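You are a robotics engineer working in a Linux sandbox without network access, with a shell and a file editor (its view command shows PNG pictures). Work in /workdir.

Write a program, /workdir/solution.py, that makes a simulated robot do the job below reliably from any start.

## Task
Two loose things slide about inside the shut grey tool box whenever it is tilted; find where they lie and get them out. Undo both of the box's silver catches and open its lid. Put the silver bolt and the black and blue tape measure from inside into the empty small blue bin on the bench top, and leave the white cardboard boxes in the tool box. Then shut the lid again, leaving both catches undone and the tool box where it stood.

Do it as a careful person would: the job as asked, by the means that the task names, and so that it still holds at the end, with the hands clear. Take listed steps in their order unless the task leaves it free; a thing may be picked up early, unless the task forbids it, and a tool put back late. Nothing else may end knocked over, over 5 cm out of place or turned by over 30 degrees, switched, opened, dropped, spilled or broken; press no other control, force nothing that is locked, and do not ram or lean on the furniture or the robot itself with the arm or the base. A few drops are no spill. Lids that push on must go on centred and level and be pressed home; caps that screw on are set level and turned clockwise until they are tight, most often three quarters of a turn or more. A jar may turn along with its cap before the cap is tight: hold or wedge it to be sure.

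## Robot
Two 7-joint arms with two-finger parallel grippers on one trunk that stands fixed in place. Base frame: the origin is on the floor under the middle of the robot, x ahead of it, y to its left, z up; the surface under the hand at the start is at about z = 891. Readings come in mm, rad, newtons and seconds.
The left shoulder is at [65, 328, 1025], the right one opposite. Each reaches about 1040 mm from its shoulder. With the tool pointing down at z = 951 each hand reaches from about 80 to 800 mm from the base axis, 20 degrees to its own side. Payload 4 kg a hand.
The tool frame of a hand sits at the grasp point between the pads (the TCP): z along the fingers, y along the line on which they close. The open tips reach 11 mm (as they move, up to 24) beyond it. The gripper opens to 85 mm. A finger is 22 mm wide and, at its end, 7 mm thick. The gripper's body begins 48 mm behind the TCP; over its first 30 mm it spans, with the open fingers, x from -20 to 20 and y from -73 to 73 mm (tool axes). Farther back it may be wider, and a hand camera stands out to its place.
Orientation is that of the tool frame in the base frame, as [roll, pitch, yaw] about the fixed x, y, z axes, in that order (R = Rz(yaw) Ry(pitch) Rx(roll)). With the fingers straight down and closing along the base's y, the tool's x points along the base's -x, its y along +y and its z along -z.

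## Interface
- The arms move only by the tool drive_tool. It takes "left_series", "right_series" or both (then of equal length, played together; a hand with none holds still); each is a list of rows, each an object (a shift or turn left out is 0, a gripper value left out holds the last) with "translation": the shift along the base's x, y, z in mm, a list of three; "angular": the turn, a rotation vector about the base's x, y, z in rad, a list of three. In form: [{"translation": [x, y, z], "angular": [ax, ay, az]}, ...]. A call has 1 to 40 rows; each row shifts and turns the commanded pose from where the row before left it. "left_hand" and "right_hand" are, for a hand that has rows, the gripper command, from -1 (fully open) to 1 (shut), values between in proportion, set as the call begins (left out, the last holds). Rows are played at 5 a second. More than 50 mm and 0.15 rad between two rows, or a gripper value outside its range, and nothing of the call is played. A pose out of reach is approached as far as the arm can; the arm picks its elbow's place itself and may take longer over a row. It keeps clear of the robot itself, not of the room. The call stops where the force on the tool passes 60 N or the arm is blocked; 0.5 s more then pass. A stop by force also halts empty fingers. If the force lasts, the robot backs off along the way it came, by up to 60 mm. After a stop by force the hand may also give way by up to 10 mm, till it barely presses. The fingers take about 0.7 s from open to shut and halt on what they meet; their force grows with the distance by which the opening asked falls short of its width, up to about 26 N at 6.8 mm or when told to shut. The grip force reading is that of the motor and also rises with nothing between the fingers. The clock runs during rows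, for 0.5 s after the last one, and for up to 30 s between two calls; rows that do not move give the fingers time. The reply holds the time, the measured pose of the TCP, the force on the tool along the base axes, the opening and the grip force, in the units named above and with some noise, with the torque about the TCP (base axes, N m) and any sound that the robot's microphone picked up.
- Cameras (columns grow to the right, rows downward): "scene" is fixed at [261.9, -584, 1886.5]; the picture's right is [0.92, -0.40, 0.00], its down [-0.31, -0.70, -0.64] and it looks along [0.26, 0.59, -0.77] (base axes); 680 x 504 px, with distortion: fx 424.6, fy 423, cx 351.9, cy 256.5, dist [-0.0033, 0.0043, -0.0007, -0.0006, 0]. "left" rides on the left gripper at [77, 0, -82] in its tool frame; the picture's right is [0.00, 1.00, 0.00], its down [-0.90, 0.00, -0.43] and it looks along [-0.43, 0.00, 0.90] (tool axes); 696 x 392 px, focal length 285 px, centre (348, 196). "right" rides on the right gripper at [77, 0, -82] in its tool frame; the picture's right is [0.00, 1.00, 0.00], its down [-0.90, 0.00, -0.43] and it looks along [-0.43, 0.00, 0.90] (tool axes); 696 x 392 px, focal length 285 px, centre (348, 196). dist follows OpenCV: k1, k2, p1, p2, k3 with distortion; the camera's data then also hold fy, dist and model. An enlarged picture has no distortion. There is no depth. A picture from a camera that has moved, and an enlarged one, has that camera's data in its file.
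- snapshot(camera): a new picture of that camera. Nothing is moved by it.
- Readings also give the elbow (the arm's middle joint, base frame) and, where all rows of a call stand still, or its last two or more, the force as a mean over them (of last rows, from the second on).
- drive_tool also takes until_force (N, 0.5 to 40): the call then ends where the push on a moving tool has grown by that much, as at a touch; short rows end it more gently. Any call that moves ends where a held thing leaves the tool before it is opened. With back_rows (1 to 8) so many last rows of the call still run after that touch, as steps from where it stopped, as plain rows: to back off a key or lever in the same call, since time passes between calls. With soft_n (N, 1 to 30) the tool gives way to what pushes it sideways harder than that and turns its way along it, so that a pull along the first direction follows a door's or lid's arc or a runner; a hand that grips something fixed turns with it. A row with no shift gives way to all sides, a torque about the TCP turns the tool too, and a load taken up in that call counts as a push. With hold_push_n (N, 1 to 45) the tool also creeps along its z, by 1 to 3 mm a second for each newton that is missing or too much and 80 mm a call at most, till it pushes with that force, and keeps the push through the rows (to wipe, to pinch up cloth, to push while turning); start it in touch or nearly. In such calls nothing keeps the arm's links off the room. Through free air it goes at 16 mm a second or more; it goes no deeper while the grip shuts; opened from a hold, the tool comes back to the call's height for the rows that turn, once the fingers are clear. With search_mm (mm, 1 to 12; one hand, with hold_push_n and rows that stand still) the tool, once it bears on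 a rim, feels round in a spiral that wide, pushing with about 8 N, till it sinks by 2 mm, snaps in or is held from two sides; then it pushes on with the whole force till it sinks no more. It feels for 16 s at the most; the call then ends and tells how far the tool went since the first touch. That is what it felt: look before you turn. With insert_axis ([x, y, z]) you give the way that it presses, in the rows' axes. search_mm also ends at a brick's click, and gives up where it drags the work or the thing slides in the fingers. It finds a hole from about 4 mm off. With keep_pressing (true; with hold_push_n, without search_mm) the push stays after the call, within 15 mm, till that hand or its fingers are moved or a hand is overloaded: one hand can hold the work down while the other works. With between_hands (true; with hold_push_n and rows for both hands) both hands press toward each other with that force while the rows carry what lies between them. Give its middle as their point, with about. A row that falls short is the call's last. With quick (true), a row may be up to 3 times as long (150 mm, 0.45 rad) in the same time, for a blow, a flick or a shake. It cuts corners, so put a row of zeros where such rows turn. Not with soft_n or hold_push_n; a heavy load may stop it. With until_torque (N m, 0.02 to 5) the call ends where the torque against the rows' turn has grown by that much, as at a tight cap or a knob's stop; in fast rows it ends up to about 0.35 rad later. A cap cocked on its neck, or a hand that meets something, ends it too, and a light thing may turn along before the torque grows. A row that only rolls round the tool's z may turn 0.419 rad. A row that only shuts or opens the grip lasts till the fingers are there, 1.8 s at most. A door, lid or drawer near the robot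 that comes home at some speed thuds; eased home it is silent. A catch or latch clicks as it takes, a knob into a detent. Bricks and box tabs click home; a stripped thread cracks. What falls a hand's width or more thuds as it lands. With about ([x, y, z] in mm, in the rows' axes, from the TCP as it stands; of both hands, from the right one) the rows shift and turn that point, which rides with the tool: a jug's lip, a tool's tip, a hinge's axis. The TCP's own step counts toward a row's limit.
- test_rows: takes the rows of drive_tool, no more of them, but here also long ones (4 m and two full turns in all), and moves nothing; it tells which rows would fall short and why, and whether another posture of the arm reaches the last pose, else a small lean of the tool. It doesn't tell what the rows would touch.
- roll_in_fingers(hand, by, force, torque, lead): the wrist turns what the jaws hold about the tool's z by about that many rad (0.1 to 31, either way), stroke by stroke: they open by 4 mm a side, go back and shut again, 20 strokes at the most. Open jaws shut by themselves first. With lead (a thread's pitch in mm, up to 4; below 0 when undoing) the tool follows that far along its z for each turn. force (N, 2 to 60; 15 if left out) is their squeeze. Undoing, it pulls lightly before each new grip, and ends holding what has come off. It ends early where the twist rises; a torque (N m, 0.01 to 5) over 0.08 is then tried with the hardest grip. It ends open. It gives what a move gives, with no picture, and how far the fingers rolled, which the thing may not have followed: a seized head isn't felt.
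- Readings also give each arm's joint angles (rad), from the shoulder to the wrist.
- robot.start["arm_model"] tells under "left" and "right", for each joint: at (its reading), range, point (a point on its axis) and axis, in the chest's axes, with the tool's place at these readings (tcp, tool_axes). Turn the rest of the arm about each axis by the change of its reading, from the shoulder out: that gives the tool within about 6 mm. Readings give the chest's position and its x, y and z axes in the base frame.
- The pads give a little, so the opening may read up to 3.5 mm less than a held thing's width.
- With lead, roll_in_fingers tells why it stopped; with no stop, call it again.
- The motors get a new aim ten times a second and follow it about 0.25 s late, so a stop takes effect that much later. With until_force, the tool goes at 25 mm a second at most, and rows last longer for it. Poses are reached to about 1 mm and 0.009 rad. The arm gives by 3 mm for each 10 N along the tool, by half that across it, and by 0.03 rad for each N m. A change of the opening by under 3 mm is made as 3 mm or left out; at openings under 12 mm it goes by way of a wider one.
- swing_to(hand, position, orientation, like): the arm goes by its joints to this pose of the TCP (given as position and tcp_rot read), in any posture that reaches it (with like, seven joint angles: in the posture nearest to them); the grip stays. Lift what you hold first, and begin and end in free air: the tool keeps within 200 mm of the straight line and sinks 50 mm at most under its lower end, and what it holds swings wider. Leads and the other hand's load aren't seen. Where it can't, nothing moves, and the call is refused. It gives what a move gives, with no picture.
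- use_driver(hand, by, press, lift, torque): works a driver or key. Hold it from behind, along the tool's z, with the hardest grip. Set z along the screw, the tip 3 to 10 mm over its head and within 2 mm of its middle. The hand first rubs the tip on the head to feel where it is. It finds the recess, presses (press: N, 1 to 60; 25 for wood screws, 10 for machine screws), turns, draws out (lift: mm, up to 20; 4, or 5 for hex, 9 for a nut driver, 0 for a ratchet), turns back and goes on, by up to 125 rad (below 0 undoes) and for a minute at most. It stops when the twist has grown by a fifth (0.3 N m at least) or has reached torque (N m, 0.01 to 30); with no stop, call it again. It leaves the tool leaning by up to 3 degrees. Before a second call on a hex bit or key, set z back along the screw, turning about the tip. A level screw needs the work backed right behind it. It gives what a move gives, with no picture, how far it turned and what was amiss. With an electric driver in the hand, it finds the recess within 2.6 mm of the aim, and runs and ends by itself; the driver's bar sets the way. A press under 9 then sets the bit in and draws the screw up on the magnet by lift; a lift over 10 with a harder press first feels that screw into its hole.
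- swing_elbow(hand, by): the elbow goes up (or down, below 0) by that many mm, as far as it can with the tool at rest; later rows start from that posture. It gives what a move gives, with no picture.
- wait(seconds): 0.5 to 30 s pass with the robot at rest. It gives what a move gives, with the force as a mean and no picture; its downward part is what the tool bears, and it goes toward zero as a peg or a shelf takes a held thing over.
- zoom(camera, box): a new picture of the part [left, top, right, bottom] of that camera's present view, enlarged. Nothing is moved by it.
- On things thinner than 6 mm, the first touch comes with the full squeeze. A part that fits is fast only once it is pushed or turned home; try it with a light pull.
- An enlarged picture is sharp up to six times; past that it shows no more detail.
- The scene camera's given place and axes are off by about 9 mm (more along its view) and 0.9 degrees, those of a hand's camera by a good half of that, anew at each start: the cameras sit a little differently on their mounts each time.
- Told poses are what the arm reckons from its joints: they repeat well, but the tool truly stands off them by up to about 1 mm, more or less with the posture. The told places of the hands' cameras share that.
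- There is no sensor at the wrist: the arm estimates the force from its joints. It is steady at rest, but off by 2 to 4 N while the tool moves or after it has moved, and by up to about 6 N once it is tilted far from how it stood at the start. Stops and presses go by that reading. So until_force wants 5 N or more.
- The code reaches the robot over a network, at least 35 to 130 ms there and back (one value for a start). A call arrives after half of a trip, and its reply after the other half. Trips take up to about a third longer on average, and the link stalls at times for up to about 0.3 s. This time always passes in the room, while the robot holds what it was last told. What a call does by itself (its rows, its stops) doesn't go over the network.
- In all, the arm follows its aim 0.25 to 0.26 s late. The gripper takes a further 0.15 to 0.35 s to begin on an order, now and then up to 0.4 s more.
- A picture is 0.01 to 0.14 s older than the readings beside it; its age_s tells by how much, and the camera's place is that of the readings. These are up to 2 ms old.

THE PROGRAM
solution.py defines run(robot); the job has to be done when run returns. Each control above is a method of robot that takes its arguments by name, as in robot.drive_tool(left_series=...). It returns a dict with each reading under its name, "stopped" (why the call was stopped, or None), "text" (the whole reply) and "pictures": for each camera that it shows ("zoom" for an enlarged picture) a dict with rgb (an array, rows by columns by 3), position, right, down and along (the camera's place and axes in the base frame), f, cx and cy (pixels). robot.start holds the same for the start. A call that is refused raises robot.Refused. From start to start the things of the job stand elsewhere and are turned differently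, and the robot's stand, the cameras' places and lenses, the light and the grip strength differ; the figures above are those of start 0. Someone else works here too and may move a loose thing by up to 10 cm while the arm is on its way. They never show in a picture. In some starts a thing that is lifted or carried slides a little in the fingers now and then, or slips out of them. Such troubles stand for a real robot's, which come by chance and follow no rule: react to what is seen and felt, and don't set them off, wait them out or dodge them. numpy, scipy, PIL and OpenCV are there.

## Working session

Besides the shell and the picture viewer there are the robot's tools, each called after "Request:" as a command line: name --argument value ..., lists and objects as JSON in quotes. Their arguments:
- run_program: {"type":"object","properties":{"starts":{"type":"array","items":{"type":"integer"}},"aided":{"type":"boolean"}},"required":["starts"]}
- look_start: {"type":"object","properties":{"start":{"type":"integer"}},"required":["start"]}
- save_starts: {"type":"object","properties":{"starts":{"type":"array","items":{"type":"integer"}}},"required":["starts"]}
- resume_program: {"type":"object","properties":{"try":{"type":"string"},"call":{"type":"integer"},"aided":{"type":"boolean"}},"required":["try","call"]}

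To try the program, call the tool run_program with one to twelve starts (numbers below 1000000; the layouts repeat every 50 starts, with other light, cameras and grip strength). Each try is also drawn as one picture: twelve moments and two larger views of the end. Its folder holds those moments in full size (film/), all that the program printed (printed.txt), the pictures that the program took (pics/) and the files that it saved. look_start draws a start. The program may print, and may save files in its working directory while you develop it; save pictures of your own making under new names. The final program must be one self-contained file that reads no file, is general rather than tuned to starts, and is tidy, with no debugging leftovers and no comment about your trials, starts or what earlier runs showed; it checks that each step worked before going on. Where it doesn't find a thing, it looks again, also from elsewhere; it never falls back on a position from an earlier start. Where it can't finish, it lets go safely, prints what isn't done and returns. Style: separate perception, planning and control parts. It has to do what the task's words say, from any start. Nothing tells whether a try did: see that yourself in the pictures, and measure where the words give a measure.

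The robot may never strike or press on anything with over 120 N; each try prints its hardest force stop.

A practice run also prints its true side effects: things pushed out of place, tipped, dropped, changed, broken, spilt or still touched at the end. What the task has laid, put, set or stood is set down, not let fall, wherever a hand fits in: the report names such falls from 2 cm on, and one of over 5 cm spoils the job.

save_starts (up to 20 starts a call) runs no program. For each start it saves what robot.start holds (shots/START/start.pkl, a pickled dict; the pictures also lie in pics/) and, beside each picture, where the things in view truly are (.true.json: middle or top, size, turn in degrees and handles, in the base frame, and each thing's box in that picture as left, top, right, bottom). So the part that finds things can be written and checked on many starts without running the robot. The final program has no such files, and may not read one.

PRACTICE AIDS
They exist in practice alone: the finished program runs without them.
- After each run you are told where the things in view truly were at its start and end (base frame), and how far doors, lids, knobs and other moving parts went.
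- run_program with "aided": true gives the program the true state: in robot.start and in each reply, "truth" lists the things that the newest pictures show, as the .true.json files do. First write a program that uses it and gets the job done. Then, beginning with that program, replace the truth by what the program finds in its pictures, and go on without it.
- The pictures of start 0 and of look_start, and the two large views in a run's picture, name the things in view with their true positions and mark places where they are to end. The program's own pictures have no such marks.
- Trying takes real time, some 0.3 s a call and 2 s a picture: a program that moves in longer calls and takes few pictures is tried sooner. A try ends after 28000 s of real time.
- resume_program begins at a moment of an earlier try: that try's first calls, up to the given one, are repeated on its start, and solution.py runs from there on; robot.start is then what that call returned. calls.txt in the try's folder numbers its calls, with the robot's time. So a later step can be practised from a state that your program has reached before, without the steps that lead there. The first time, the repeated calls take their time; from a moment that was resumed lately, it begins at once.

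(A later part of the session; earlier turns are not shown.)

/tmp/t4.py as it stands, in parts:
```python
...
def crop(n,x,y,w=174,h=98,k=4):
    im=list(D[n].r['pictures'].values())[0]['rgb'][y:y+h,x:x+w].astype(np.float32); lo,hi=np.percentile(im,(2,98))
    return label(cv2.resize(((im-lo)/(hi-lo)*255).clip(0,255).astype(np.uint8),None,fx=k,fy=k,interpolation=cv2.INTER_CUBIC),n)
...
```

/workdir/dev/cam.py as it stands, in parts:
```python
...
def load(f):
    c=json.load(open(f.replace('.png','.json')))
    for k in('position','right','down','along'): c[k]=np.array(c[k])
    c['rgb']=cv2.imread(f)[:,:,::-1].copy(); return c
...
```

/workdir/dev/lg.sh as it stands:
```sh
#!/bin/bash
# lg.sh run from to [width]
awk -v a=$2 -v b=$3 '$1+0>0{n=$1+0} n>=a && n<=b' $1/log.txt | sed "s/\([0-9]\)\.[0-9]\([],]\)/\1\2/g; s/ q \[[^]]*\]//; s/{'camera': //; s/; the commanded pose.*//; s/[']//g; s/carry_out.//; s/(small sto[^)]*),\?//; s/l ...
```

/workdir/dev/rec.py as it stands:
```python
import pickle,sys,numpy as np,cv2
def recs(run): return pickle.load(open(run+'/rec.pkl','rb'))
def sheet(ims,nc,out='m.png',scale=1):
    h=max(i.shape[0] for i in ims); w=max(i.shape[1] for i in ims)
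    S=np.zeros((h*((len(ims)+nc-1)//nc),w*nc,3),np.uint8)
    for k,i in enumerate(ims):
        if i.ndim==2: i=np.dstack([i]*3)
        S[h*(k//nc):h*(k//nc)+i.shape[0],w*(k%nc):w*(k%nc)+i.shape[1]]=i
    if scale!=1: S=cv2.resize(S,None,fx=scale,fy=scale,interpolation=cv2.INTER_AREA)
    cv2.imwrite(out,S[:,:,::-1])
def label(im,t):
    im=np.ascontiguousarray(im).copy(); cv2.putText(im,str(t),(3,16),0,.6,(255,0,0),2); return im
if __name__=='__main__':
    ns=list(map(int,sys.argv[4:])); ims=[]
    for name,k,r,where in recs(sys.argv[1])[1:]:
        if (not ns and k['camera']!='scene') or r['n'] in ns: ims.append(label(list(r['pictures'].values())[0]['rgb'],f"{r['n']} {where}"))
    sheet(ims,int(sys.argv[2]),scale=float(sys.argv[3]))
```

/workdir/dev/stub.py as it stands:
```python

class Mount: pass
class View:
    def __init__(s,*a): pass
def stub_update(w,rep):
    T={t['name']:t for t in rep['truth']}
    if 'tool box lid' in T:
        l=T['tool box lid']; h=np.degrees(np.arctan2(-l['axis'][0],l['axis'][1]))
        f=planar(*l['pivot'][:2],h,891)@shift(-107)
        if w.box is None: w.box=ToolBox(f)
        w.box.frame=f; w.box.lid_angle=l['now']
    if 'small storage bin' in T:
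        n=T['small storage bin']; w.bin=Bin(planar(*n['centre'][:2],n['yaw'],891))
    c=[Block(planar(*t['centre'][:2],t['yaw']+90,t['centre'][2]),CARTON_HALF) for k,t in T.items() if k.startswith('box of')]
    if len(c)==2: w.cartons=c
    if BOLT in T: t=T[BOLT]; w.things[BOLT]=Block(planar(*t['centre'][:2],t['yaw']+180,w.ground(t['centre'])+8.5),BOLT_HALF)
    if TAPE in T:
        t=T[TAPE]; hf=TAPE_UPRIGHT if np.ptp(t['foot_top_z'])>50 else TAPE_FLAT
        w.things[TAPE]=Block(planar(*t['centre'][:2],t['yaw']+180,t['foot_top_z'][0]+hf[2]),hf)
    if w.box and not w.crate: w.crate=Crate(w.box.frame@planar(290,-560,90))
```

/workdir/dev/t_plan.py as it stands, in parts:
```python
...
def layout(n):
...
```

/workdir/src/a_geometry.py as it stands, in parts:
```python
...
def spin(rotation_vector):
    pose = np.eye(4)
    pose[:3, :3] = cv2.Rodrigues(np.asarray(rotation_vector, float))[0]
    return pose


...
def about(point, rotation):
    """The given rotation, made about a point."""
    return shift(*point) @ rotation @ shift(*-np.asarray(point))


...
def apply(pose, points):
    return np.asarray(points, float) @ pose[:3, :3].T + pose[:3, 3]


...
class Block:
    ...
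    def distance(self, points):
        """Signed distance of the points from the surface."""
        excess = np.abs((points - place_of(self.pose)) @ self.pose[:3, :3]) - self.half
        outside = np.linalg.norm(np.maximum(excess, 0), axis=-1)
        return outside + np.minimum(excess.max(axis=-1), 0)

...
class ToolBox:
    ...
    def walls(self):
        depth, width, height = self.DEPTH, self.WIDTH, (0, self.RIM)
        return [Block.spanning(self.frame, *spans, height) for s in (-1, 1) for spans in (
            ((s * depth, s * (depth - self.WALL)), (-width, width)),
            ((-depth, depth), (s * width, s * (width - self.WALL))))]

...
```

```bash
cd /workdir && grep -n "pick_up" runs/019_start312/log.txt | cut -c1-60 | head -40; echo; dev/lg.sh runs/019_start312 88 118 230
```

```text
89:64 carry_out/move/pick_up/set_gap l t 118.5 [549.8, 206.8
90:66 carry_out/move/pick_up/travel/follow l t 120.8 [552.0,
91:67 carry_out/move/pick_up/look/picture {'camera': 'left'}
93:68 carry_out/move/pick_up/follow l t 125.1 [551.6, 152.6,
94:69 carry_out/move/pick_up/set_gap l t 126.5 [551.7, 152.6
95:70 carry_out/move/pick_up/follow l t 130.5 [365.0, 164.6,
118:90 carry_out/move/pick_up/set_gap r t 182.7 [536.8, 171.
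119:92 carry_out/move/pick_up/travel/follow r t 184.9 [548.4
120:93 carry_out/move/pick_up/look/picture {'camera': 'right
123:94 carry_out/move/pick_up/follow r t 189.3 [549.1, 241.6
124:95 carry_out/move/pick_up/set_gap r t 190.1 [548.9, 241.
125:96 carry_out/move/pick_up/follow r t 191.5 [548.2, 215.5
139:105 carry_out/move/pick_up/set_gap l t 219.1 [549.8, 298
140:107 carry_out/move/pick_up/travel/follow l t 221.2 [548.
141:108 carry_out/move/pick_up/look/picture {'camera': 'left
144:109 carry_out/move/pick_up/follow l t 225.7 [548.0, 243.
145:110 carry_out/move/pick_up/set_gap l t 227.5 [548.2, 243
146:111 carry_out/move/pick_up/follow l t 231.6 [361.8, 243.

88 move/look_for/TRAVEL r t 177.6 [536, 171, 1105] F [0, -0, -1] gap 85.1 0.1 
89 move/look_for/PIC right} [ (tape meas, [549, 241, 928], -90, 1)]
tape 0.82 [550. 244. 895.]
tape 0.44 [552. 238. 895.]
90 move/pick_up/set_gap r t 182.7 [536, 171, 1106] F [1, -0, -1] gap 64.3 0.0 
92 move/pick_up/TRAVEL r t 184.9 [548, 215, 1008] F [2, -0, -1] gap 64.3 0.0 
93 move/pick_up/PIC right} [ (tape meas, [549, 241, 928], -90, 1)]
tape 0.81 [547. 243. 895.]
tape 0.42 [549. 237. 895.]
94 move/pick_up/follow r t 189.3 [549, 241, 942] F [2, -0, -1] gap 64.0 0.0 [the right upper arm leant on something, up to 28 N]
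95 move/pick_up/set_gap r t 190.1 [548, 241, 942] F [2, -0, -1] gap 64.0 0.0 [the right upper arm leant on something, up to 27 N]
96 move/pick_up/follow r t 191.5 [548, 215, 1008] F [1, -0, -0] gap 64.3 0.0 [the right upper arm leant on something, up to 26 N]
97 is_in_bin/find/take_stock/inspect_box/activate/unwind/follow r t 199.8 [192, -622, 1355] F [0, 2, -1] gap 64.3 0.1 
98 is_in_bin/find/take_stock/inspect_box/activate/unwind/swing r t 200.8 [195, -620, 1354] F [0, 2, -1] gap 64.3 0.1 
100 is_in_bin/find/take_stock/inspect_box/TRAVEL l t 205.8 [479, 198, 1196] F [2, 0, 0] gap 25.6 0.0 
101 is_in_bin/find/take_stock/inspect_box/PIC left} [ (tape meas, [549, 241, 928], -90, 1)]
track ToolBox 0.68 [552.2 199] 0.2 104.9
track ToolBox 0.73 [552.4 201] -0.3 104.9
track ToolBox 0.71 [552.5 202. ] -0.3 104.8
tape 0.74 [550. 242. 895.]
tape 0.4 [550. 238. 895.]
103 move/look_for/TRAVEL l t 215.3 [549, 298, 1110] F [1, -1, 0] gap 25.6 0.1 
104 move/look_for/PIC left} [ (tape meas, [549, 241, 928], -90, 1)]
tape 0.83 [548. 242. 895.]
tape 0.43 [546. 240. 895.]
105 move/pick_up/set_gap l t 219.1 [549, 298, 1110] F [1, -1, 1] gap 64.8 0.0 
107 move/pick_up/TRAVEL l t 221.2 [548, 269, 1007] F [1, -1, 0] gap 64.8 0.1 
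108 move/pick_up/PIC left} [ (tape meas, [549, 241, 928], -90, 1)]
tape 0.82 [549. 241. 895.]
tape 0.43 [547. 239. 895.]
109 move/pick_up/follow l t 225.7 [548, 243, 937] F [3, -1, 2] gap 64.8 0.1 
110 move/pick_up/set_gap l t 227.5 [548, 243, 937] F [3, -2, 3] gap 32.0 19.8 
111 move/pick_up/follow l t 231.6 [361, 243, 1105] F [1, -3, -2] gap 32.0 20.3 
113 move/set_down/hover/TRAVEL l t 237.9 [337, -438, 1107] F [1, -0, -3] gap 32.0 19.7 
114 move/set_down/PIC left} [(bolt, [333, -352, 904], -86, 0),  (tape meas, [339, -446, 1092], -84, 21)]
track Bin 0.99 [ 333.9 -381] 4.6 0
115 move/set_down/follow l t 245.6 [338, -439, 950] F [1, -0, -2] gap 32.0 19.7 ["stopped in row 7 (left hand): the force on the tool changed by as much as was asked
116 move/set_down/release/set_gap l t 246.8 [338, -439, 950] F [0, -0, 0] gap 48.3 0.0 
117 move/inspect_bin/activate/unwind/follow l t 255.5 [224, 510, 1327] F [0, 1, 0] gap 48.8 0.1 
118 move/inspect_bin/activate/unwind/follow l t 257.3 [194, 620, 1356] F [0, -0, 1] gap 48.8 0.0 
```

```bash
cd /workdir && dev/lg.sh runs/019_start329 60 110 200 | grep -v "^track\|^catch"
```

```text
60 is_in_bin/find/take_stock/inspect_box/PIC left} [(bolt, [650, 150, 904], -90, 0),  (tape meas, [649, 242, 928], -90, 1)]
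tape 0.77 [649. 244. 895.]
tape 0.39 [649. 240. 895.]
bolt 0.83 [650. 155. 895.]
62 move/look_for/TRAVEL l t 113.5 [647, 209, 1085] F [0, 0, -0] gap 85.3 0.0 
63 move/look_for/PIC left} [(bolt, [650, 150, 904], -90, 0),  (tape meas, [649, 242, 928], -90, 1)]
bolt 1.11 [651. 155. 895.]
64 move/look_for/activate/unwind/follow l t 123.6 [195, 619, 1355] F [-0, 0, -0] gap 85.3 0.1 
65 move/look_for/activate/unwind/swing l t 125.3 [194, 620, 1354] F [-0, 0, -1] gap 85.3 0.0 
67 move/look_for/TRAVEL r t 133.0 [575, 157, 1078] F [0, -2, 0] gap 85.3 0.1 
68 move/look_for/PIC right} [(bolt, [650, 150, 904], -90, 0),  (tape meas, [649, 242, 928], -90, 1)]
bolt 1.08 [651. 155. 895.]
69 move/pick_up/set_gap r t 139.0 [575, 157, 1078] F [0, -2, 0] gap 42.4 0.0 
71 move/pick_up/TRAVEL r t 142.6 [635, 138, 996] F [1, -1, 0] gap 42.4 0.0 
72 move/pick_up/PIC right} [(bolt, [650, 150, 904], -90, 0),  (tape meas, [649, 242, 928], -90, 1)]
bolt 0.63 [650. 184. 895.]
74 move/pick_up/look_for/TRAVEL r t 145.7 [614, 79, 1128] F [2, -1, -0] gap 42.4 0.0 
75 move/pick_up/look_for/PIC right} [(bolt, [650, 150, 904], -90, 0),  (tape meas, [649, 242, 928], -90, 1)]
bolt 0.74 [651. 158. 895.]
76 is_in_bin/find/take_stock/inspect_box/activate/unwind/follow r t 153.5 [194, -623, 1355] F [2, -3, 1] gap 42.4 0.0 
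77 is_in_bin/find/take_stock/inspect_box/activate/unwind/swing r t 154.8 [195, -619, 1355] F [1, -3, -2] gap 42.4 0.1 
79 is_in_bin/find/take_stock/inspect_box/TRAVEL l t 160.0 [579, 205, 1196] F [-0, 0, -1] gap 85.3 0.1 
80 is_in_bin/find/take_stock/inspect_box/PIC left} [(bolt, [650, 150, 904], -90, 0),  (tape meas, [649, 242, 928], -90, 1)]
tape 0.78 [649. 244. 895.]
tape 0.38 [651. 242. 895.]
bolt 0.83 [649. 156. 895.]
82 move/look_for/TRAVEL l t 171.9 [648, 212, 1084] F [-1, 0, -1] gap 85.3 0.1 
83 move/look_for/PIC left} [(bolt, [650, 150, 904], -90, 0),  (tape meas, [649, 242, 928], -90, 1)]
bolt 1.14 [651. 155. 895.]
84 move/pick_up/set_gap l t 178.2 [647, 212, 1084] F [-1, 0, -1] gap 42.1 0.0 
86 move/pick_up/TRAVEL l t 180.7 [651, 156, 994] F [-0, -0, 0] gap 42.1 0.2 
87 move/pick_up/PIC left} [(bolt, [650, 150, 904], -90, 0),  (tape meas, [649, 242, 928], -90, 1)]
bolt 0.92 [649. 174. 895.]
88 move/pick_up/follow l t 184.8 [651, 156, 920] F [-1, -0, 0] gap 42.1 0.0 
89 move/pick_up/set_gap l t 186.4 [651, 156, 920] F [-1, 0, 1] gap 9.6 38.9 
90 move/pick_up/follow l t 190.4 [460, 158, 1088] F [0, 1, -1] gap 9.6 39.3 
92 move/set_down/hover/TRAVEL l t 193.8 [529, -132, 1083] F [-1, 0, -0] gap 9.6 39.0 
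93 move/set_down/follow l t 201.4 [529, -132, 915] F [-0, 1, 5] gap 9.6 38.6 
94 move/set_down/release/set_gap l t 203.0 [529, -131, 915] F [0, 1, 0] gap 26.0 0.0 
96 is_in_bin/find/look_for/TRAVEL l t 206.1 [490, -90, 1080] F [-0, -1, 0] gap 26.0 0.1 
97 is_in_bin/find/look_for/PIC left} [(bolt, [533, -137, 900], -46, 0),  (tape meas, [649, 242, 928], -90, 1)]
bolt 0.98 [ 533. -134.  891.]
98 move/look_for/activate/unwind/follow l t 215.6 [197, 623, 1353] F [-1, -0, -2] gap 26.0 0.1 
99 move/look_for/activate/unwind/swing l t 217.6 [195, 620, 1354] F [-0, 0, -0] gap 26.0 0.0 
101 move/look_for/TRAVEL r t 225.9 [514, -117, 1088] F [1, -2, -1] gap 42.4 0.0 
102 move/look_for/PIC right} [(bolt, [533, -137, 900], -46, 0),  (tape meas, [649, 242, 928], -90, 1)]
bolt 1.04 [ 530. -132.  891.]
103 move/pick_up/set_gap r t 228.9 [514, -117, 1088] F [1, -2, -1] gap 42.4 0.1 
105 move/pick_up/TRAVEL r t 231.2 [529, -132, 992] F [0, -2, -0] gap 42.4 0.1 
106 move/pick_up/PIC right} [(bolt, [533, -137, 900], -46, 0),  (tape meas, [649, 242, 928], -90, 1)]
bolt 1.16 [ 530. -133.  891.]
107 move/pick_up/follow r t 235.3 [528, -131, 918] F [0, -2, -0] gap 42.4 0.1 
108 move/pick_up/set_gap r t 237.2 [529, -131, 918] F [0, -2, -0] gap 9.6 38.3 
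109 move/pick_up/follow r t 238.6 [529, -132, 993] F [0, 0, -0] gap 9.9 38.3 
```

```bash
cd /workdir && grep -n "leant" runs/*/log.txt | cut -c1-330; sed -n 105,126p runs/019_start312/log.txt | cut -c1-250; python3 - <<'E'
import pickle,numpy as np
s=pickle.load(open('runs/019_start312/rec.pkl','rb'))[0][2]
np.set_printoptions(suppress=True,precision=3)
for h in ('left','right'):
    m=s['arm_model'][h]
    for k in m: print(h,k,np.array(m[k]).tolist())
print(s['chest position'],s['chest axes'])
E
```

```text
runs/018_start221/log.txt:164:130 carry_out/move/pick_up/follow r t 244.8 [543.8, -136.2, 928.2] F [-0.1, 0.1, 0.6] gap 85.1 0.0 q [-0.0, 1.1, -1.0, 0.9, 0.6, 1.8, -0.6] ['the right forearm leant on something, up to 11 N']
runs/018_start221/log.txt:165:131 carry_out/move/pick_up/set_gap r t 246.6 [543.0, -137.7, 926.8] F [0.6, -0.5, -0.2] gap 72.3 24.8 q [-0.0, 1.1, -1.0, 0.9, 0.6, 1.8, -0.6] ['the right forearm leant on something, up to 17 N']
runs/018_start221/log.txt:166:132 carry_out/move/pick_up/follow r t 248.0 [544.1, -137.7, 996.0] F [0.0, 0.3, -3.8] gap 72.3 24.9 q [0.0, 1.0, -1.0, 0.8, 0.6, 1.9, -0.6] ['the right forearm leant on something, up to 6 N']
runs/019_start312/log.txt:123:94 carry_out/move/pick_up/follow r t 189.3 [549.1, 241.6, 942.5] F [2.4, -0.2, -1.2] gap 64.0 0.0 q [0.5, 1.2, -1.1, 0.6, 0.8, 1.4, 0.5] ['the right upper arm leant on something, up to 28 N']
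runs/019_start312/log.txt:124:95 carry_out/move/pick_up/set_gap r t 190.1 [548.9, 241.8, 942.5] F [2.4, -0.3, -1.1] gap 64.0 0.0 q [0.5, 1.2, -1.1, 0.6, 0.8, 1.4, 0.5] ['the right upper arm leant on something, up to 27 N']
runs/019_start312/log.txt:125:96 carry_out/move/pick_up/follow r t 191.5 [548.2, 215.5, 1008.2] F [1.4, -0.3, -0.6] gap 64.3 0.0 q [0.5, 1.1, -1.1, 0.5, 0.8, 1.5, 0.6] ['the right upper arm leant on something, up to 26 N']
81 carry_out/is_in_bin/find/look_for/look_at/look/picture {'camera': 'left'} [('bolt', [331.0, -351.0, 904.0], -86.0, 0), ('small sto', [333.0, -380.0, 966.0], -175.0, 0)]
bolt 1.37 [ 330. -353.  895.]
83 carry_out/is_in_bin/find/take_stock/inspect_box/look_at/travel/follow l t 156.8 [483.0, 197.5, 1197.2] F [2.8, -1.6, 1.5] gap 25.6 0.0 q [0.2, 0.0, -0.2, 1.5, 0.2, 1.3, -0.5] 
84 carry_out/is_in_bin/find/take_stock/inspect_box/look_at/look/picture {'camera': 'left'} [('small sto', [333.0, -380.0, 966.0], -175.0, 0), ('tape meas', [549.0, 241.0, 928.0], -90.0, 1)]
track ToolBox 0.84 [551.9 198.8] 0.2 104.9
tape 0.75 [552. 242. 895.]
tape 0.38 [552. 238. 895.]
85 carry_out/move/look_for/look_at/activate/unwind/follow l t 166.8 [197.8, 618.5, 1355.5] F [2.3, -1.6, 2.3] gap 25.6 0.2 q [-0.2, -0.3, 0.5, 1.2, 0.4, 1.7, -0.3] 
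86 carry_out/move/look_for/look_at/activate/unwind/swing l t 169.9 [195.5, 619.7, 1354.4] F [1.8, -1.8, 1.4] gap 25.6 0.0 q [-1.1, -0.2, 0.0, 1.2, 0.0, 1.7, -0.0] 
88 carry_out/move/look_for/look_at/travel/follow r t 177.6 [536.8, 171.7, 1105.9] F [0.9, -0.5, -1.8] gap 85.1 0.1 q [0.5, 0.9, -1.1, 0.4, 0.8, 1.6, 0.6] 
89 carry_out/move/look_for/look_at/look/picture {'camera': 'right'} [('small sto', [333.0, -380.0, 966.0], -175.0, 0), ('tape meas', [549.0, 241.0, 928.0], -90.0, 1)]
tape 0.82 [550. 244. 895.]
tape 0.44 [552. 238. 895.]
90 carry_out/move/pick_up/set_gap r t 182.7 [536.8, 171.7, 1106.0] F [1.0, -0.5, -1.8] gap 64.3 0.0 q [0.5, 0.9, -1.1, 0.4, 0.8, 1.6, 0.6] 
92 carry_out/move/pick_up/travel/follow r t 184.9 [548.4, 215.4, 1008.7] F [2.1, -0.9, -1.7] gap 64.3 0.0 q [0.5, 1.1, -1.1, 0.5, 0.8, 1.5, 0.6] 
93 carry_out/move/pick_up/look/picture {'camera': 'right'} [('small sto', [333.0, -380.0, 966.0], -175.0, 0), ('tape meas', [549.0, 241.0, 928.0], -90.0, 1)]
tape 0.81 [547. 243. 895.]
tape 0.42 [549. 237. 895.]
94 carry_out/move/pick_up/follow r t 189.3 [549.1, 241.6, 942.5] F [2.4, -0.2, -1.2] gap 64.0 0.0 q [0.5, 1.2, -1.1, 0.6, 0.8, 1.4, 0.5] ['the right upper arm leant on something, up to 28 N']
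95 carry_out/move/pick_up/set_gap r t 190.1 [548.9, 241.8, 942.5] F [2.4, -0.3, -1.1] gap 64.0 0.0 q [0.5, 1.2, -1.1, 0.6, 0.8, 1.4, 0.5] ['the right upper arm leant on something, up to 27 N']
96 carry_out/move/pick_up/follow r t 191.5 [548.2, 215.5, 1008.2] F [1.4, -0.3, -0.6] gap 64.3 0.0 q [0.5, 1.1, -1.1, 0.5, 0.8, 1.5, 0.6] ['the right upper arm leant on something, up to 26 N']
97 carry_out/is_in_bin/find/take_stock/inspect_box/look_at/activate/unwind/follow r t 199.8 [192.7, -622.5, 1355.5] F [0.2, 2.5, -1.8] gap 64.3 0.1 q [-1.0, -0.2, 0.1, 1.2, 0.0, 1.7, -0.0] 
left at [0.66253, 0.41993, 1.11212, 1.25681, -0.37629, 1.6811, -2.77211]
left range [[-3.05433, 3.05433], [-2.19911, 2.19911], [-3.05433, 3.05433], [0.03491, 2.53073], [-3.05433, 3.05433], [-2.04204, 2.04204], [-3.05433, 3.05433]]
left point [[60.0, 330.0, -128.4], [63.3, 334.2, 0.0], [134.9, 286.5, 192.1], [204.9, 228.3, 381.9], [400.4, 297.6, 402.5], [498.7, 335.4, 414.2], [498.8, 335.3, 246.8]]
left axis [[0.0, 0.0, -1.0], [0.6151, 0.7885, 0.0], [0.3214, -0.2507, 0.9131], [-0.3733, 0.8527, 0.3655], [0.927, 0.3585, 0.1104], [-0.3607, 0.9327, 0.0004], [0.0002, 0.0005, -1.0]]
left slides [False, False, False, False, False, False, False]
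left tcp [498.8, 335.4, 104.7]
left tool_axes [[-1.0, 0.0003, -0.0002], [0.0003, 1.0, 0.0005], [0.0002, 0.0005, -1.0]]
right at [-1.91498, -0.38415, -1.33186, 1.56835, -0.37472, 1.66051, -2.57558]
right range [[-3.05433, 3.05433], [-2.19911, 2.19911], [-3.05433, 3.05433], [0.03491, 2.53073], [-3.05433, 3.05433], [-2.04204, 2.04204], [-3.05433, 3.05433]]
right point [[60.0, -330.0, -128.4], [54.9, -328.2, 0.0], [75.5, -251.8, 195.1], [105.5, -172.7, 387.8], [284.1, -279.0, 404.4], [373.3, -335.4, 414.1], [373.6, -335.3, 246.6]]
right axis [[0.0, 0.0, 1.0], [0.9414, -0.3374, 0.0], [-0.1264, -0.3528, -0.9271], [0.5268, 0.7681, -0.3641], [-0.8409, 0.5335, -0.091], [0.5357, 0.8444, 0.0004], [-0.0015, 0.0004, 1.0]]
right slides [False, False, False, False, False, False, False]
right tcp [373.8, -335.4, 104.6]
right tool_axes [[-1.0, -0.0007, -0.0015], [-0.0007, 1.0, -0.0004], [0.0015, -0.0004, -1.0]]
[0.0, -0.0, 1024.9] [[1.0, 0.0, 0.0], [0.0, 1.0, 0.0], [0.0, 0.0, 1.0]]
```

View /workdir/runs/019_start312/film.png

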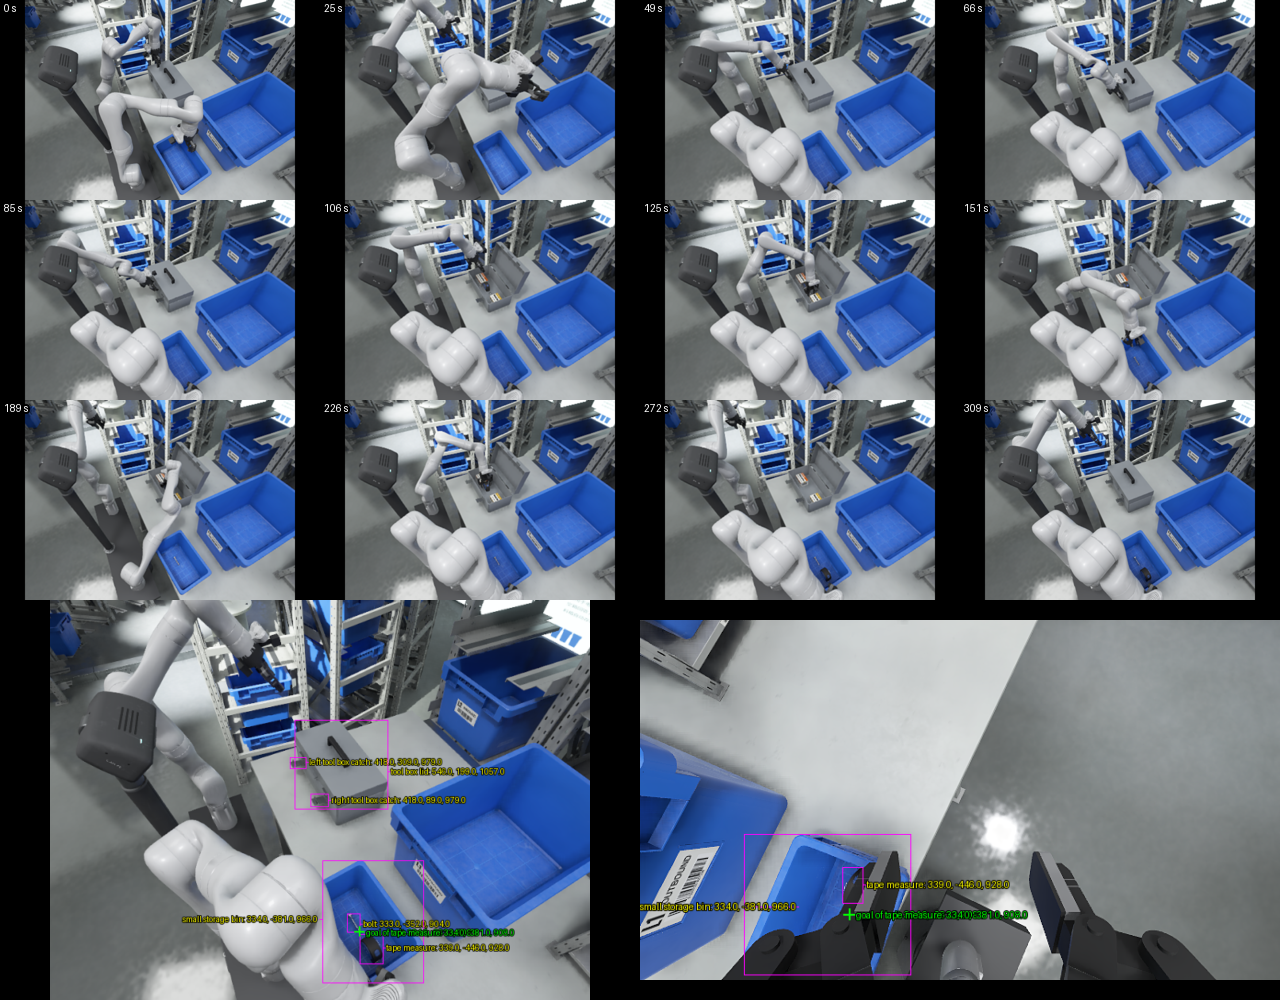

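```bash
cd /workdir && cat dev/dbg.py dev/t_plan.py dev/ed.py; ls runs/019_start312 runs/019_start312/film; head -c 1500 runs/019_start312/calls.txt; python3 - <<'E'
import pickle,numpy as np
r=pickle.load(open('/workdir/runs/019_start312/rec.pkl','rb'))
print(r[0][2].keys())
for t in r[0][2]['truth']: print(t)
E
```

```text
__name__='x'
exec(open('dev/t_plan.py').read())
def setup(n,kind,x,y,h):
    w,R=layout(n); name=BOLT if kind==0 else TAPE; half=(BOLT_HALF,TAPE_UPRIGHT,TAPE_FLAT)[kind]
    if name==TAPE: w.things[BOLT]=Block(w.bin.frame@planar(0,45,90,12.5),BOLT_HALF)
    p=apply(w.box.frame,(x,y,0)); w.things[name]=Block(planar(*p[:2],heading_of(w.box.frame)+h,w.ground(p)+half[2]),half)
    return w,R,name
exec(open('dev/pl.py').read())
import json
def layout(n):
    st=pickle.load(open(f'shots/{n}/start.pkl','rb')); w=World()
    for f in glob.glob(f'shots/{n}/pics/*.true.json'):
        T=json.load(open(f)); T=T if isinstance(T,list) else T['things']
        stub_update(w,{'truth':T})
    w.crate=Crate(w.box.frame@planar(272,-570,92)); w.box.lid_angle=105
    f=w.box.frame
    w.cartons=[Block(f@planar(4,-136,0,30),CARTON_HALF),Block(f@planar(0,136,0,30),CARTON_HALF)]
    w.things={BOLT:Block(f@planar(0,-50,90,12.5),BOLT_HALF),TAPE:Block(f@planar(0,42,90,37.5),TAPE_UPRIGHT)}
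    return w,[Reach(st,h) for h in('left','right')]
def desc(w,R,t):
    if t is None: return 'NONE'
    tilt=np.degrees(np.arccos(-t.pose[2,2]))
    if isinstance(t,Drag): return f"{'LR'[R.index(t.reach)]} drag t{tilt:.0f} {(t.slide@w.box.frame[:3,:3])[:2].round()}"
    g=t.grasp
    o=f"{'LR'[R.index(t.reach)]} c{g.cost:.0f} t{tilt:.0f}"
    if w.box.holds(place_of(w.things[g.name].pose)):
        ob=w.obstacles(but=g.name); l=plan_lift(t.reach,g,ob); p=plan_way_out(t.reach,w.box,l,laden(g.width,g),ob)
        goal,_=plan_set_down(t.reach,g,spots_in(w.bin) if t.to_bin else spots_between(w),ob)
        o+=' NOWAY' if p is None else '' if plan_route(t.reach,p[-1],way_down(t.reach,goal)[0],laden(g.width,g),ob) else ' STUCK'
    return o+('' if t.to_bin else ' bench')
def chain(w,R,name,act=0):
    out=[]
    for k in range(5):
        rs=[R[act],R[1-act]]; t=plan_transfer(rs,w,name) or plan_drag(rs,w,name); out.append(desc(w,R,t))
        if t is None: return out,False,act
        act=R.index(t.reach)
        if isinstance(t,Drag): w.things[name].pose=shift(*t.slide)@w.things[name].pose; continue
        goal,_=plan_set_down(t.reach,t.grasp,spots_in(w.bin) if t.to_bin else spots_between(w),w.obstacles(but=name)); h=goal@t.grasp.load.pose
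        w.things[name]=Block(planar(*place_of(h)[:2],heading_of(h),w.ground(place_of(h))+t.grasp.load.half[2]),t.grasp.load.half)
        if t.to_bin: return out,True,act
    return out,False,act
def one(n):
    w,R=layout(n); t=time.time(); a,ok,act=chain(w,R,BOLT); b,ok2,_=chain(w,R,TAPE,act)
    return f"{n} {'' if ok and ok2 else 'FAIL'} {' > '.join(a)} | {' > '.join(b)} {time.time()-t:.0f}s"
if __name__=='__main__':
    from multiprocessing import Pool
    cv2.setNumThreads(1)
    with Pool(2) as p:
        for o in p.imap(one,range(50)): print(o,end=' ## ')
def sub(p,old,new):
    s=open(p).read(); assert s.count(old)==1,(p,old,s.count(old)); open(p,'w').write(s.replace(old,new))
a='src/a_geometry.py'; b='src/b_perception.py'; c='src/c_planning.py'; d='src/d_control.py'
runs/019_start312:
calls.txt
film
film.png
log.txt
pics
printed.txt
rec.pkl
solution.py

runs/019_start312/film:
00_0s.png
01_25s.png
02_49s.png
03_66s.png
04_85s.png
05_106s.png
06_125s.png
07_151s.png
08_189s.png
09_226s.png
10_272s.png
11_309s.png
1 0.2 s snapshot
2 0.3 s snapshot
3 3.0 s drive_tool
4 5.3 s drive_tool
5 14.7 s swing_to
6 14.7 s snapshot
7 16.5 s swing_to
8 16.6 s snapshot
9 25.5 s swing_to
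10 25.6 s snapshot
11 27.3 s swing_to
12 27.4 s snapshot
13 35.5 s drive_tool
14 38.2 s swing_to
15 38.3 s test_rows
16 41.1 s drive_tool
17 41.2 s snapshot
18 41.7 s snapshot
19 43.1 s drive_tool
20 43.2 s test_rows
21 45.6 s drive_tool
22 45.7 s snapshot
23 48.5 s drive_tool
24 49.9 s drive_tool
25 53.9 s drive_tool
26 55.5 s drive_tool
27 56.7 s drive_tool
28 56.9 s test_rows
29 59.5 s drive_tool
30 59.6 s snapshot
31 59.7 s snapshot
32 60.6 s drive_tool
33 60.7 s test_rows
34 63.2 s drive_tool
35 63.3 s snapshot
36 66.2 s drive_tool
37 68.0 s drive_tool
38 72.5 s drive_tool
39 74.5 s drive_tool
40 75.7 s drive_tool
41 75.9 s test_rows
42 78.5 s drive_tool
43 78.5 s snapshot
44 78.7 s snapshot
45 80.0 s drive_tool
46 80.1 s test_rows
47 82.5 s drive_tool
48 82.6 s snapshot
49 85.4 s drive_tool
50 86.6 s drive_tool
51 88.4 s drive_tool
52 95.0 s drive_tool
53 98.2 s drive_tool
54 100.2 s drive_tool
55 101.4 s drive_tool
56 101.5 s snapshot
57 102.1 s test_rows
58 104.9 s drive_tool
59 105.0 s snapshot
60 105.9 s snapshot
61 110.5 s test_rows
62 114.9 s drive_tool
63 115.0 s snapshot
64 118.5 s drive_tool
65 118.6 s test_rows
66 120.8 s drive_tool
67 120.9 s snapshot
68 125.1 s drive_tool
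69 126.5 s drive_tool
70 130.5 s drive_tool
71 130.7 s test_rows
72 135.5 s drive_tool
73 135.6 s snapshot
74 143.4 s drive_tool
dict_keys(['stopped', 'text', 'clock', 'left_position', 'left_tcp_rot', 'left_ft_force', 'left_ft_torque', 'left_finger_gap', 'left_finger_force', 'left_joint angles', 'left_elbow', 'right_position', 'right_tcp_rot', 'right_ft_force', 'right_ft_torque', 'right_finger_gap', 'right_finger_force', 'right_joint angles', 'right_elbow', 'chest position', 'chest axes', 'truth', 'pictures', 'arm_model'])
{'name': 'left tool box catch', 'centre': [434.0, 310.0, 1009.0], 'handles': [[432.0, 310.0, 1033.0]], 'moves': 'turns', 'axis': [0.0, -1.0, 0.0], 'pivot': [444.0, 310.0, 985.0], 'now': 0.0, 'shut_open': [0.0, 80.0]}
{'name': 'right tool box catch', 'centre': [434.0, 90.0, 1009.0], 'handles': [[432.0, 90.0, 1033.0]], 'moves': 'turns', 'axis': [0.0, -1.0, 0.0], 'pivot': [444.0, 90.0, 985.0], 'now': 0.0, 'shut_open': [0.0, 80.0]}
{'name': 'tool box lid', 'centre': [548.0, 200.0, 1057.0], 'handles': [[437.0, 200.0, 1023.0]], 'moves': 'turns', 'axis': [0.0, 1.0, 0.0], 'pivot': [657.0, 200.0, 1015.0], 'now': -0.0, 'shut_open': [0.0, 105.0]}
{'name': 'small storage bin', 'centre': [333.0, -380.0, 966.0], 'size': [200.0, 300.0, 150.0], 'yaw': -175.0, 'tilt': 0, 'foot_top_z': [891.0, 1041.0], 'handles': [[320.0, -232.0, 1020.0], [346.0, -528.0, 1020.0]]}
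{'name': 'tool box', 'centre': [553.0, 200.0, 954.0], 'size': [400.0, 215.0, 127.0], 'yaw': -90.0, 'tilt': 0, 'foot_top_z': [891.0, 1018.0]}
```

```bash
cd /workdir && python3 -c "
from PIL import Image
import glob
f=sorted(glob.glob('runs/019_start312/film/*'))
print(f)
im=Image.open([x for x in f][8]); print(im.size)
im.crop((130,80,480,504)).resize((1050,1272),Image.LANCZOS).save('m.png')"
```

```text
['runs/019_start312/film/00_0s.png', 'runs/019_start312/film/01_25s.png', 'runs/019_start312/film/02_49s.png', 'runs/019_start312/film/03_66s.png', 'runs/019_start312/film/04_85s.png', 'runs/019_start312/film/05_106s.png', 'runs/019_start312/film/06_125s.png', 'runs/019_start312/film/07_151s.png', 'runs/019_start312/film/08_189s.png', 'runs/019_start312/film/09_226s.png', 'runs/019_start312/film/10_272s.png', 'runs/019_start312/film/11_309s.png']
(640, 400)
```

View /workdir/m.png

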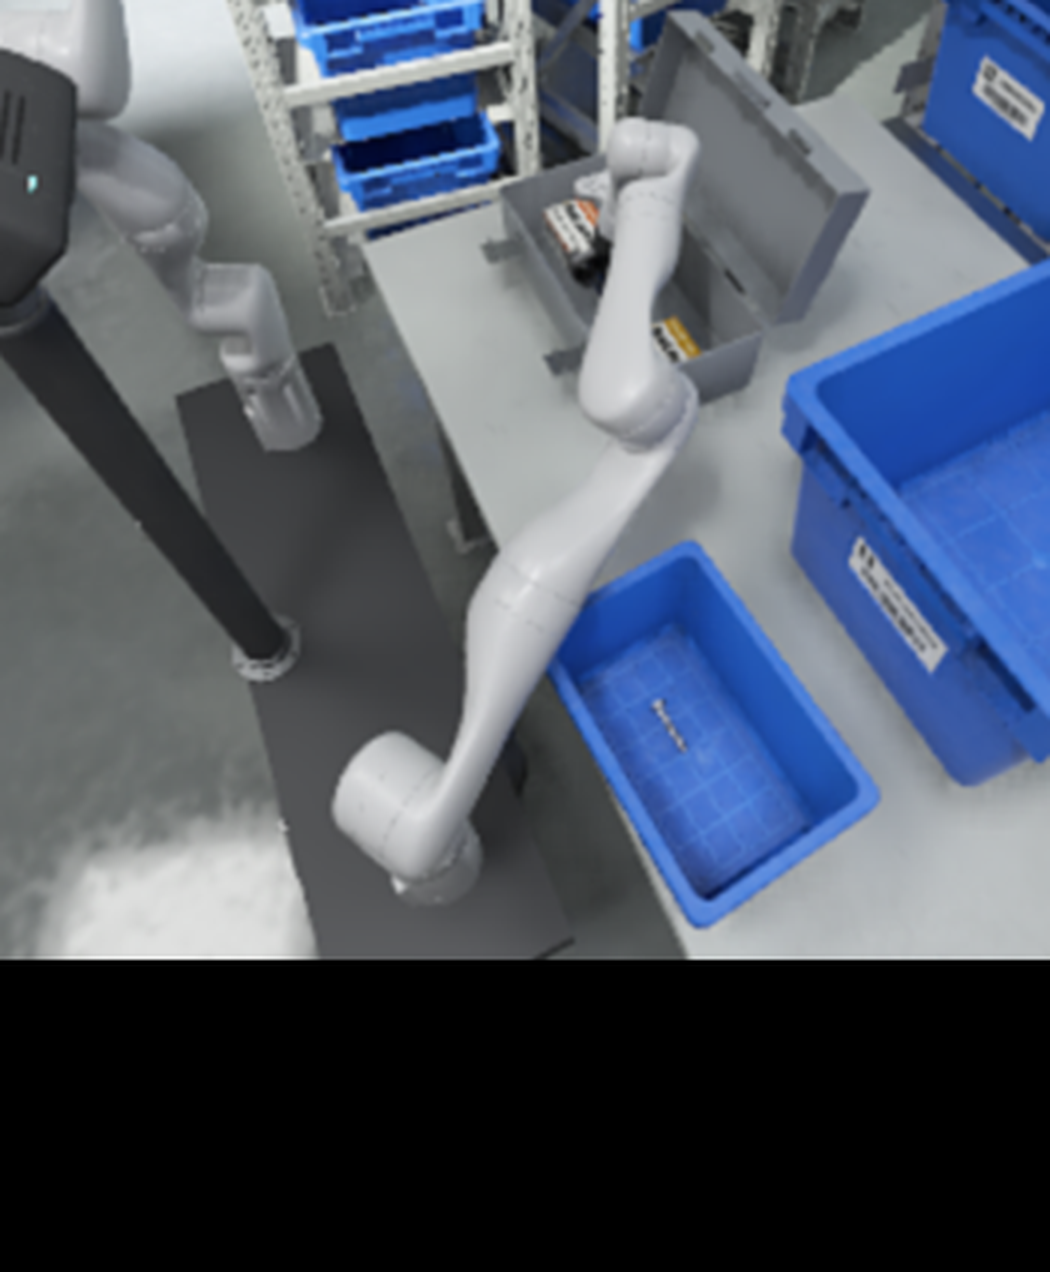

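```bash
cd /workdir && cat dev/pl.py; cat > dev/links.py <<'E'
# clearance of arm links from fixtures at the end of each call, from the logs
exec(open('dev/t_plan.py').read().split("def desc")[0])
import re,sys
def fk(st,h,q):
    m=st['arm_model'][h]; P=np.array(m['point'],float); A=np.array(m['axis'],float); T=np.eye(4); out=[]
    for i in range(7):
        out.append(apply(T,P[i]))
        T=T@about(P[i],spin(A[i]*(q[i]-m['at'][i])))
    out.append(apply(T,m['tcp']))
    return np.array(out)+st['chest position']
rows=[]
for run in sorted(sum([glob.glob(f'runs/{p}*') for p in sys.argv[1:]],[])):
    n=int(run.split('start')[1]); w,R=layout(n%50); st=pickle.load(open(f'shots/{n%50}/start.pkl','rb'))
    blocks={'bin':w.bin.blocks(),'crate':w.crate.blocks(),'box':w.box.walls()}
    for l in open(run+'/log.txt'):
        m=re.match(r'(\d+) (\S+) ([lr]) t \S+ \[(.*?)\].* q \[(.*?)\]',l)
        if not m: continue
        h={'l':'left','r':'right'}[m[3]]; q=eval(m[5]); P=fk(st,h,q)
        up=np.linspace(P[1],P[3],12); fo=np.linspace(P[3],P[5],10)
        for part,pts in (('upper',up),('fore',fo)):
            for k,b in blocks.items():
                d=min(x.distance(pts).min() for x in b)
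                rows.append((d,run[5:],m[1],m[2][-40:],h[0],part,k,q,P[3].round(),'leant' in l))
rows.sort(key=lambda r:r[0])
seen={}
for r in rows:
    key=(r[1],r[4],r[5],r[6])
    if key in seen: continue
    seen[key]=1
    print(round(r[0]),*r[1:])
    if len(seen)>40: break
E
export OMP_NUM_THREADS=1 OPENBLAS_NUM_THREADS=1; python3 dev/links.py 015 016 017 018 019
```

```text
import sys,pickle,glob,time; sys.path.insert(0,'dev')
from rec import *
import os
for f in ['a_geometry']+[os.path.basename(x)[:-3] for x in sorted(glob.glob('src/b*.py'))]+['c_planning']: exec(compile(open(f'src/{f}.py').read(),f'src/{f}.py','exec'))
_s=open('dev/stub.py').read(); exec(_s[_s.index('def stub_update'):])
np.set_printoptions(precision=2,suppress=True,linewidth=200)
def toolpose(r,h):
    p=shift(*r[h+'_position']); p[:3,:3]=Rotation.from_euler('xyz',r[h+'_tcp_rot']).as_matrix(); return p
note=lambda *a:None
def views_of(run,ncal=3):
    import copy
    R=recs(run); st=R[0][2]; cams={}; out=[]; w=World()
    for c in('left','right'):
        cams[c]=Camera(st['pictures'][c],toolpose(st,c)); rs=[r for n,k,r,_ in R[1:] if k['camera']==c and r[c+'_finger_gap']>84][:ncal] or [st]
        if not calibrate(cams[c],[r['pictures'][c] for r in rs],rs[-1][c+'_finger_gap']): print('cal?',run,c)
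    for name,k,r,where in R:
        if 'truth' in r: stub_update(w,r)
        if name=='start' or k['camera']=='scene': continue
        c=k['camera']
        v=View(r['pictures'][c],cams[c],hand_hulls(r[c+'_finger_gap'])); v.n=r['n']; v.cam=c; v.where=where; v.w=copy.deepcopy(w); v.r=r; out.append(v)
    return out,cams
def draw(v,edges,im=None,col=(255,0,0),k=1):
    im=cv2.resize(v.rgb,None,fx=k,fy=k).clip(0,255).astype(np.uint8) if im is None else im
    for a,b in (v.project(edges)+.5)*k-.5: cv2.line(im,tuple((a*16).astype(int)),tuple(((a+b)*8).astype(int)),col,1,cv2.LINE_AA,4)
    return im
def err(a,b):
    d=inverse(b)@a; return np.array([d[0,3],d[1,3],(heading_of(d)+90)%180-90])
RUNS=sorted(glob.glob('runs/011*'))+['runs/010_start0','runs/010_start20']Traceback (most recent call last):
  File "/workdir/dev/links.py", line 15, in <module>
    for l in open(run+'/log.txt'):
             ~~~~^^^^^^^^^^^^^^^^
FileNotFoundError: [Errno 2] No such file or directory: 'runs/017_start20/log.txt'
```

```bash
cd /workdir && export OMP_NUM_THREADS=1 OPENBLAS_NUM_THREADS=1; python3 dev/links.py 015 016 018 019 | cut -c1-190
```

```text
10 018_start221 130 carry_out/move/pick_up/follow r fore crate (-0.0, 1.1, -1.0, 0.9, 0.6, 1.8, -0.6) [ 433. -338. 1220.] True
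54 019_start312 94 carry_out/move/pick_up/follow r upper bin (0.5, 1.2, -1.1, 0.6, 0.8, 1.4, 0.5) [ 407. -151. 1183.] True
75 016_start112 99 carry_out/move/pick_up/follow r upper bin (0.7, 1.1, -0.3, 0.6, -0.0, 1.3, -2.3) [ 350.  -93. 1217.] False
79 016_start89 68 carry_out/move/pick_up/travel/follow r fore crate (0.3, 1.1, -1.0, 0.6, 0.6, 1.4, -2.4) [ 418. -228. 1220.] False
81 018_start214 115 carry_out/move/move/pick_up/follow l fore crate (0.6, 0.9, -0.1, 0.9, 0.1, 1.4, -0.7) [ 335.  149. 1287.] False
82 019_start329 107 carry_out/move/pick_up/follow r fore crate (0.0, 0.7, -0.6, 1.5, 0.4, 1.1, 1.6) [ 328. -336. 1349.] False
88 018_start211 214 carry_out/move/set_down/follow l fore crate (0.6, 1.0, -0.0, 0.8, -0.4, 1.8, -0.5) [ 355.  134. 1252.] False
91 015_start98 96 carry_out/move/pick_up/follow r upper bin (0.4, 1.2, -0.8, 0.6, 0.1, 1.1, 1.0) [ 423. -185. 1181.] False
95 019_start329 93 carry_out/move/set_down/follow l fore crate (0.5, 1.1, -0.9, 0.7, 0.7, 1.6, -0.3) [ 391.  158. 1220.] False
97 016_start87 98 carry_out/move/pick_up/follow r upper bin (0.6, 1.1, -0.5, 0.6, 0.3, 1.4, -2.5) [ 372. -124. 1218.] False
99 015_start98 94 carry_out/move/pick_up/travel/follow r fore crate (0.3, 1.1, -0.8, 0.6, 0.1, 1.1, 1.0) [ 419. -227. 1220.] False
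99 015_start51 109 carry_out/move/pick_up/travel/follow r fore crate (0.3, 1.1, -0.8, 0.6, 0.1, 1.2, 1.0) [ 418. -227. 1220.] False
100 016_start161 74 carry_out/move/set_down/follow l fore crate (0.8, 1.1, -0.5, 0.6, 0.2, 1.3, 0.9) [ 325.   66. 1218.] False
101 015_start51 111 carry_out/move/pick_up/follow r upper bin (0.4, 1.2, -0.7, 0.5, 0.1, 1.1, 1.0) [ 422. -184. 1181.] False
102 016_start119 92 carry_out/move/pick_up/travel/follow r upper bin (0.3, 1.1, -1.2, 0.5, 0.6, 1.5, -2.2) [ 418. -229. 1221.] False
106 016_start79 87 carry_out/move/pick_up/follow r fore crate (0.8, 0.6, 0.7, 1.5, -0.4, 1.1, -0.9) [ 233. -162. 1370.] False
106 019_start337 70 carry_out/move/pick_up/follow r upper bin (0.5, 1.0, -0.8, 0.7, 0.6, 1.5, 0.6) [ 372. -168. 1256.] False
108 018_start221 128 carry_out/move/pick_up/travel/follow r upper bin (0.1, 1.1, -1.0, 0.6, 0.7, 2.0, -0.5) [ 432. -301. 1220.] False
110 019_start312 94 carry_out/move/pick_up/follow r fore crate (0.5, 1.2, -1.1, 0.6, 0.8, 1.4, 0.5) [ 407. -151. 1183.] True
110 016_start79 73 carry_out/move/set_down/follow l fore crate (0.6, 1.0, -0.6, 0.7, 0.5, 1.5, -0.2) [ 354.  137. 1255.] False
111 018_start210 215 carry_out/move/pick_up/follow r fore crate (-2.2, -0.6, -2.3, 1.7, -0.2, 0.8, 2.2) [ 189. -125. 1369.] False
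112 016_start119 92 carry_out/move/pick_up/travel/follow r fore crate (0.3, 1.1, -1.2, 0.5, 0.6, 1.5, -2.2) [ 418. -229. 1221.] False
113 018_start210 111 carry_out/move/set_down/follow l fore bin (0.8, 1.2, -0.7, 0.6, 0.2, 0.8, -2.6) [ 337.   55. 1181.] False
113 019_start312 94 carry_out/move/pick_up/follow r upper crate (0.5, 1.2, -1.1, 0.6, 0.8, 1.4, 0.5) [ 407. -151. 1183.] True
115 016_start142 74 carry_out/move/set_down/follow l fore crate (0.7, 1.2, -0.9, 0.5, 0.6, 1.1, 0.4) [ 363.   84. 1182.] False
115 015_start98 104 carry_out/move/set_down/follow r fore bin (-1.0, 0.8, -1.0, 1.8, -0.1, 1.1, 1.9) [ 214. -585. 1322.] False
117 018_start210 111 carry_out/move/set_down/follow l fore crate (0.8, 1.2, -0.7, 0.6, 0.2, 0.8, -2.6) [ 337.   55. 1181.] False
117 016_start142 99 carry_out/move/pick_up/follow r upper bin (0.4, 1.2, -1.1, 0.5, 0.7, 1.3, -2.4) [ 423. -186. 1183.] False
118 015_start56 123 carry_out/move/pick_up/follow r upper bin (0.4, 1.2, -0.8, 0.5, 0.3, 1.3, 0.9) [ 423. -185. 1182.] False
119 016_start89 68 carry_out/move/pick_up/travel/follow r upper bin (0.3, 1.1, -1.0, 0.6, 0.6, 1.4, -2.4) [ 418. -228. 1220.] False
120 015_start51 119 carry_out/move/set_down/follow r fore bin (-0.9, 0.8, -0.8, 1.6, -0.1, 1.2, 2.0) [ 240. -568. 1321.] False
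121 019_start329 136 carry_out/move/pick_up/follow r upper bin (0.4, 1.2, -1.1, 0.6, 0.8, 1.1, 0.7) [ 423. -186. 1183.] False
124 016_start20 107 carry_out/move/set_down/follow r fore bin (0.0, 1.0, -0.6, 1.0, 1.3, 1.1, 1.6) [ 412. -337. 1255.] False
127 016_start142 105 carry_out/move/set_down/follow r fore crate (-1.0, 1.1, -1.5, 1.7, 0.6, 1.2, -2.1) [ 251. -649. 1221.] False
129 015_start66 99 carry_out/move/set_down/follow l fore crate (0.7, 0.8, -0.1, 1.1, 0.1, 1.3, -0.0) [ 294.  140. 1318.] False
129 015_start56 93 carry_out/move/pick_up/follow r fore crate (-0.1, 0.6, -0.7, 1.6, 0.4, 1.1, -1.5) [ 292. -360. 1375.] False
131 015_start66 77 carry_out/move/set_down/release/set_gap l fore bin (0.9, 1.1, -0.5, 0.7, 0.3, 1.1, 0.2) [ 297.   41. 1218.] False
133 015_start89 106 _bin/find/look_for/look_at/travel/follow r fore crate (0.4, 0.9, -0.2, 0.5, 0.4, 1.7, 1.4) [ 365. -207. 1287.] False
135 015_start87 107 carry_out/move/set_down/follow l fore bin (1.1, 1.1, -0.1, 0.6, -0.4, 0.8, -2.3) [ 235.   -1. 1216.] False
136 018_start221 128 carry_out/move/pick_up/travel/follow r upper crate (0.1, 1.1, -1.0, 0.6, 0.7, 2.0, -0.5) [ 432. -301. 1220.] False
137 019_start327 82 carry_out/move/set_down/follow l fore crate (0.7, 0.5, 0.6, 1.6, -0.3, 1.1, 0.9) [ 221.  203. 1392.] False
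```

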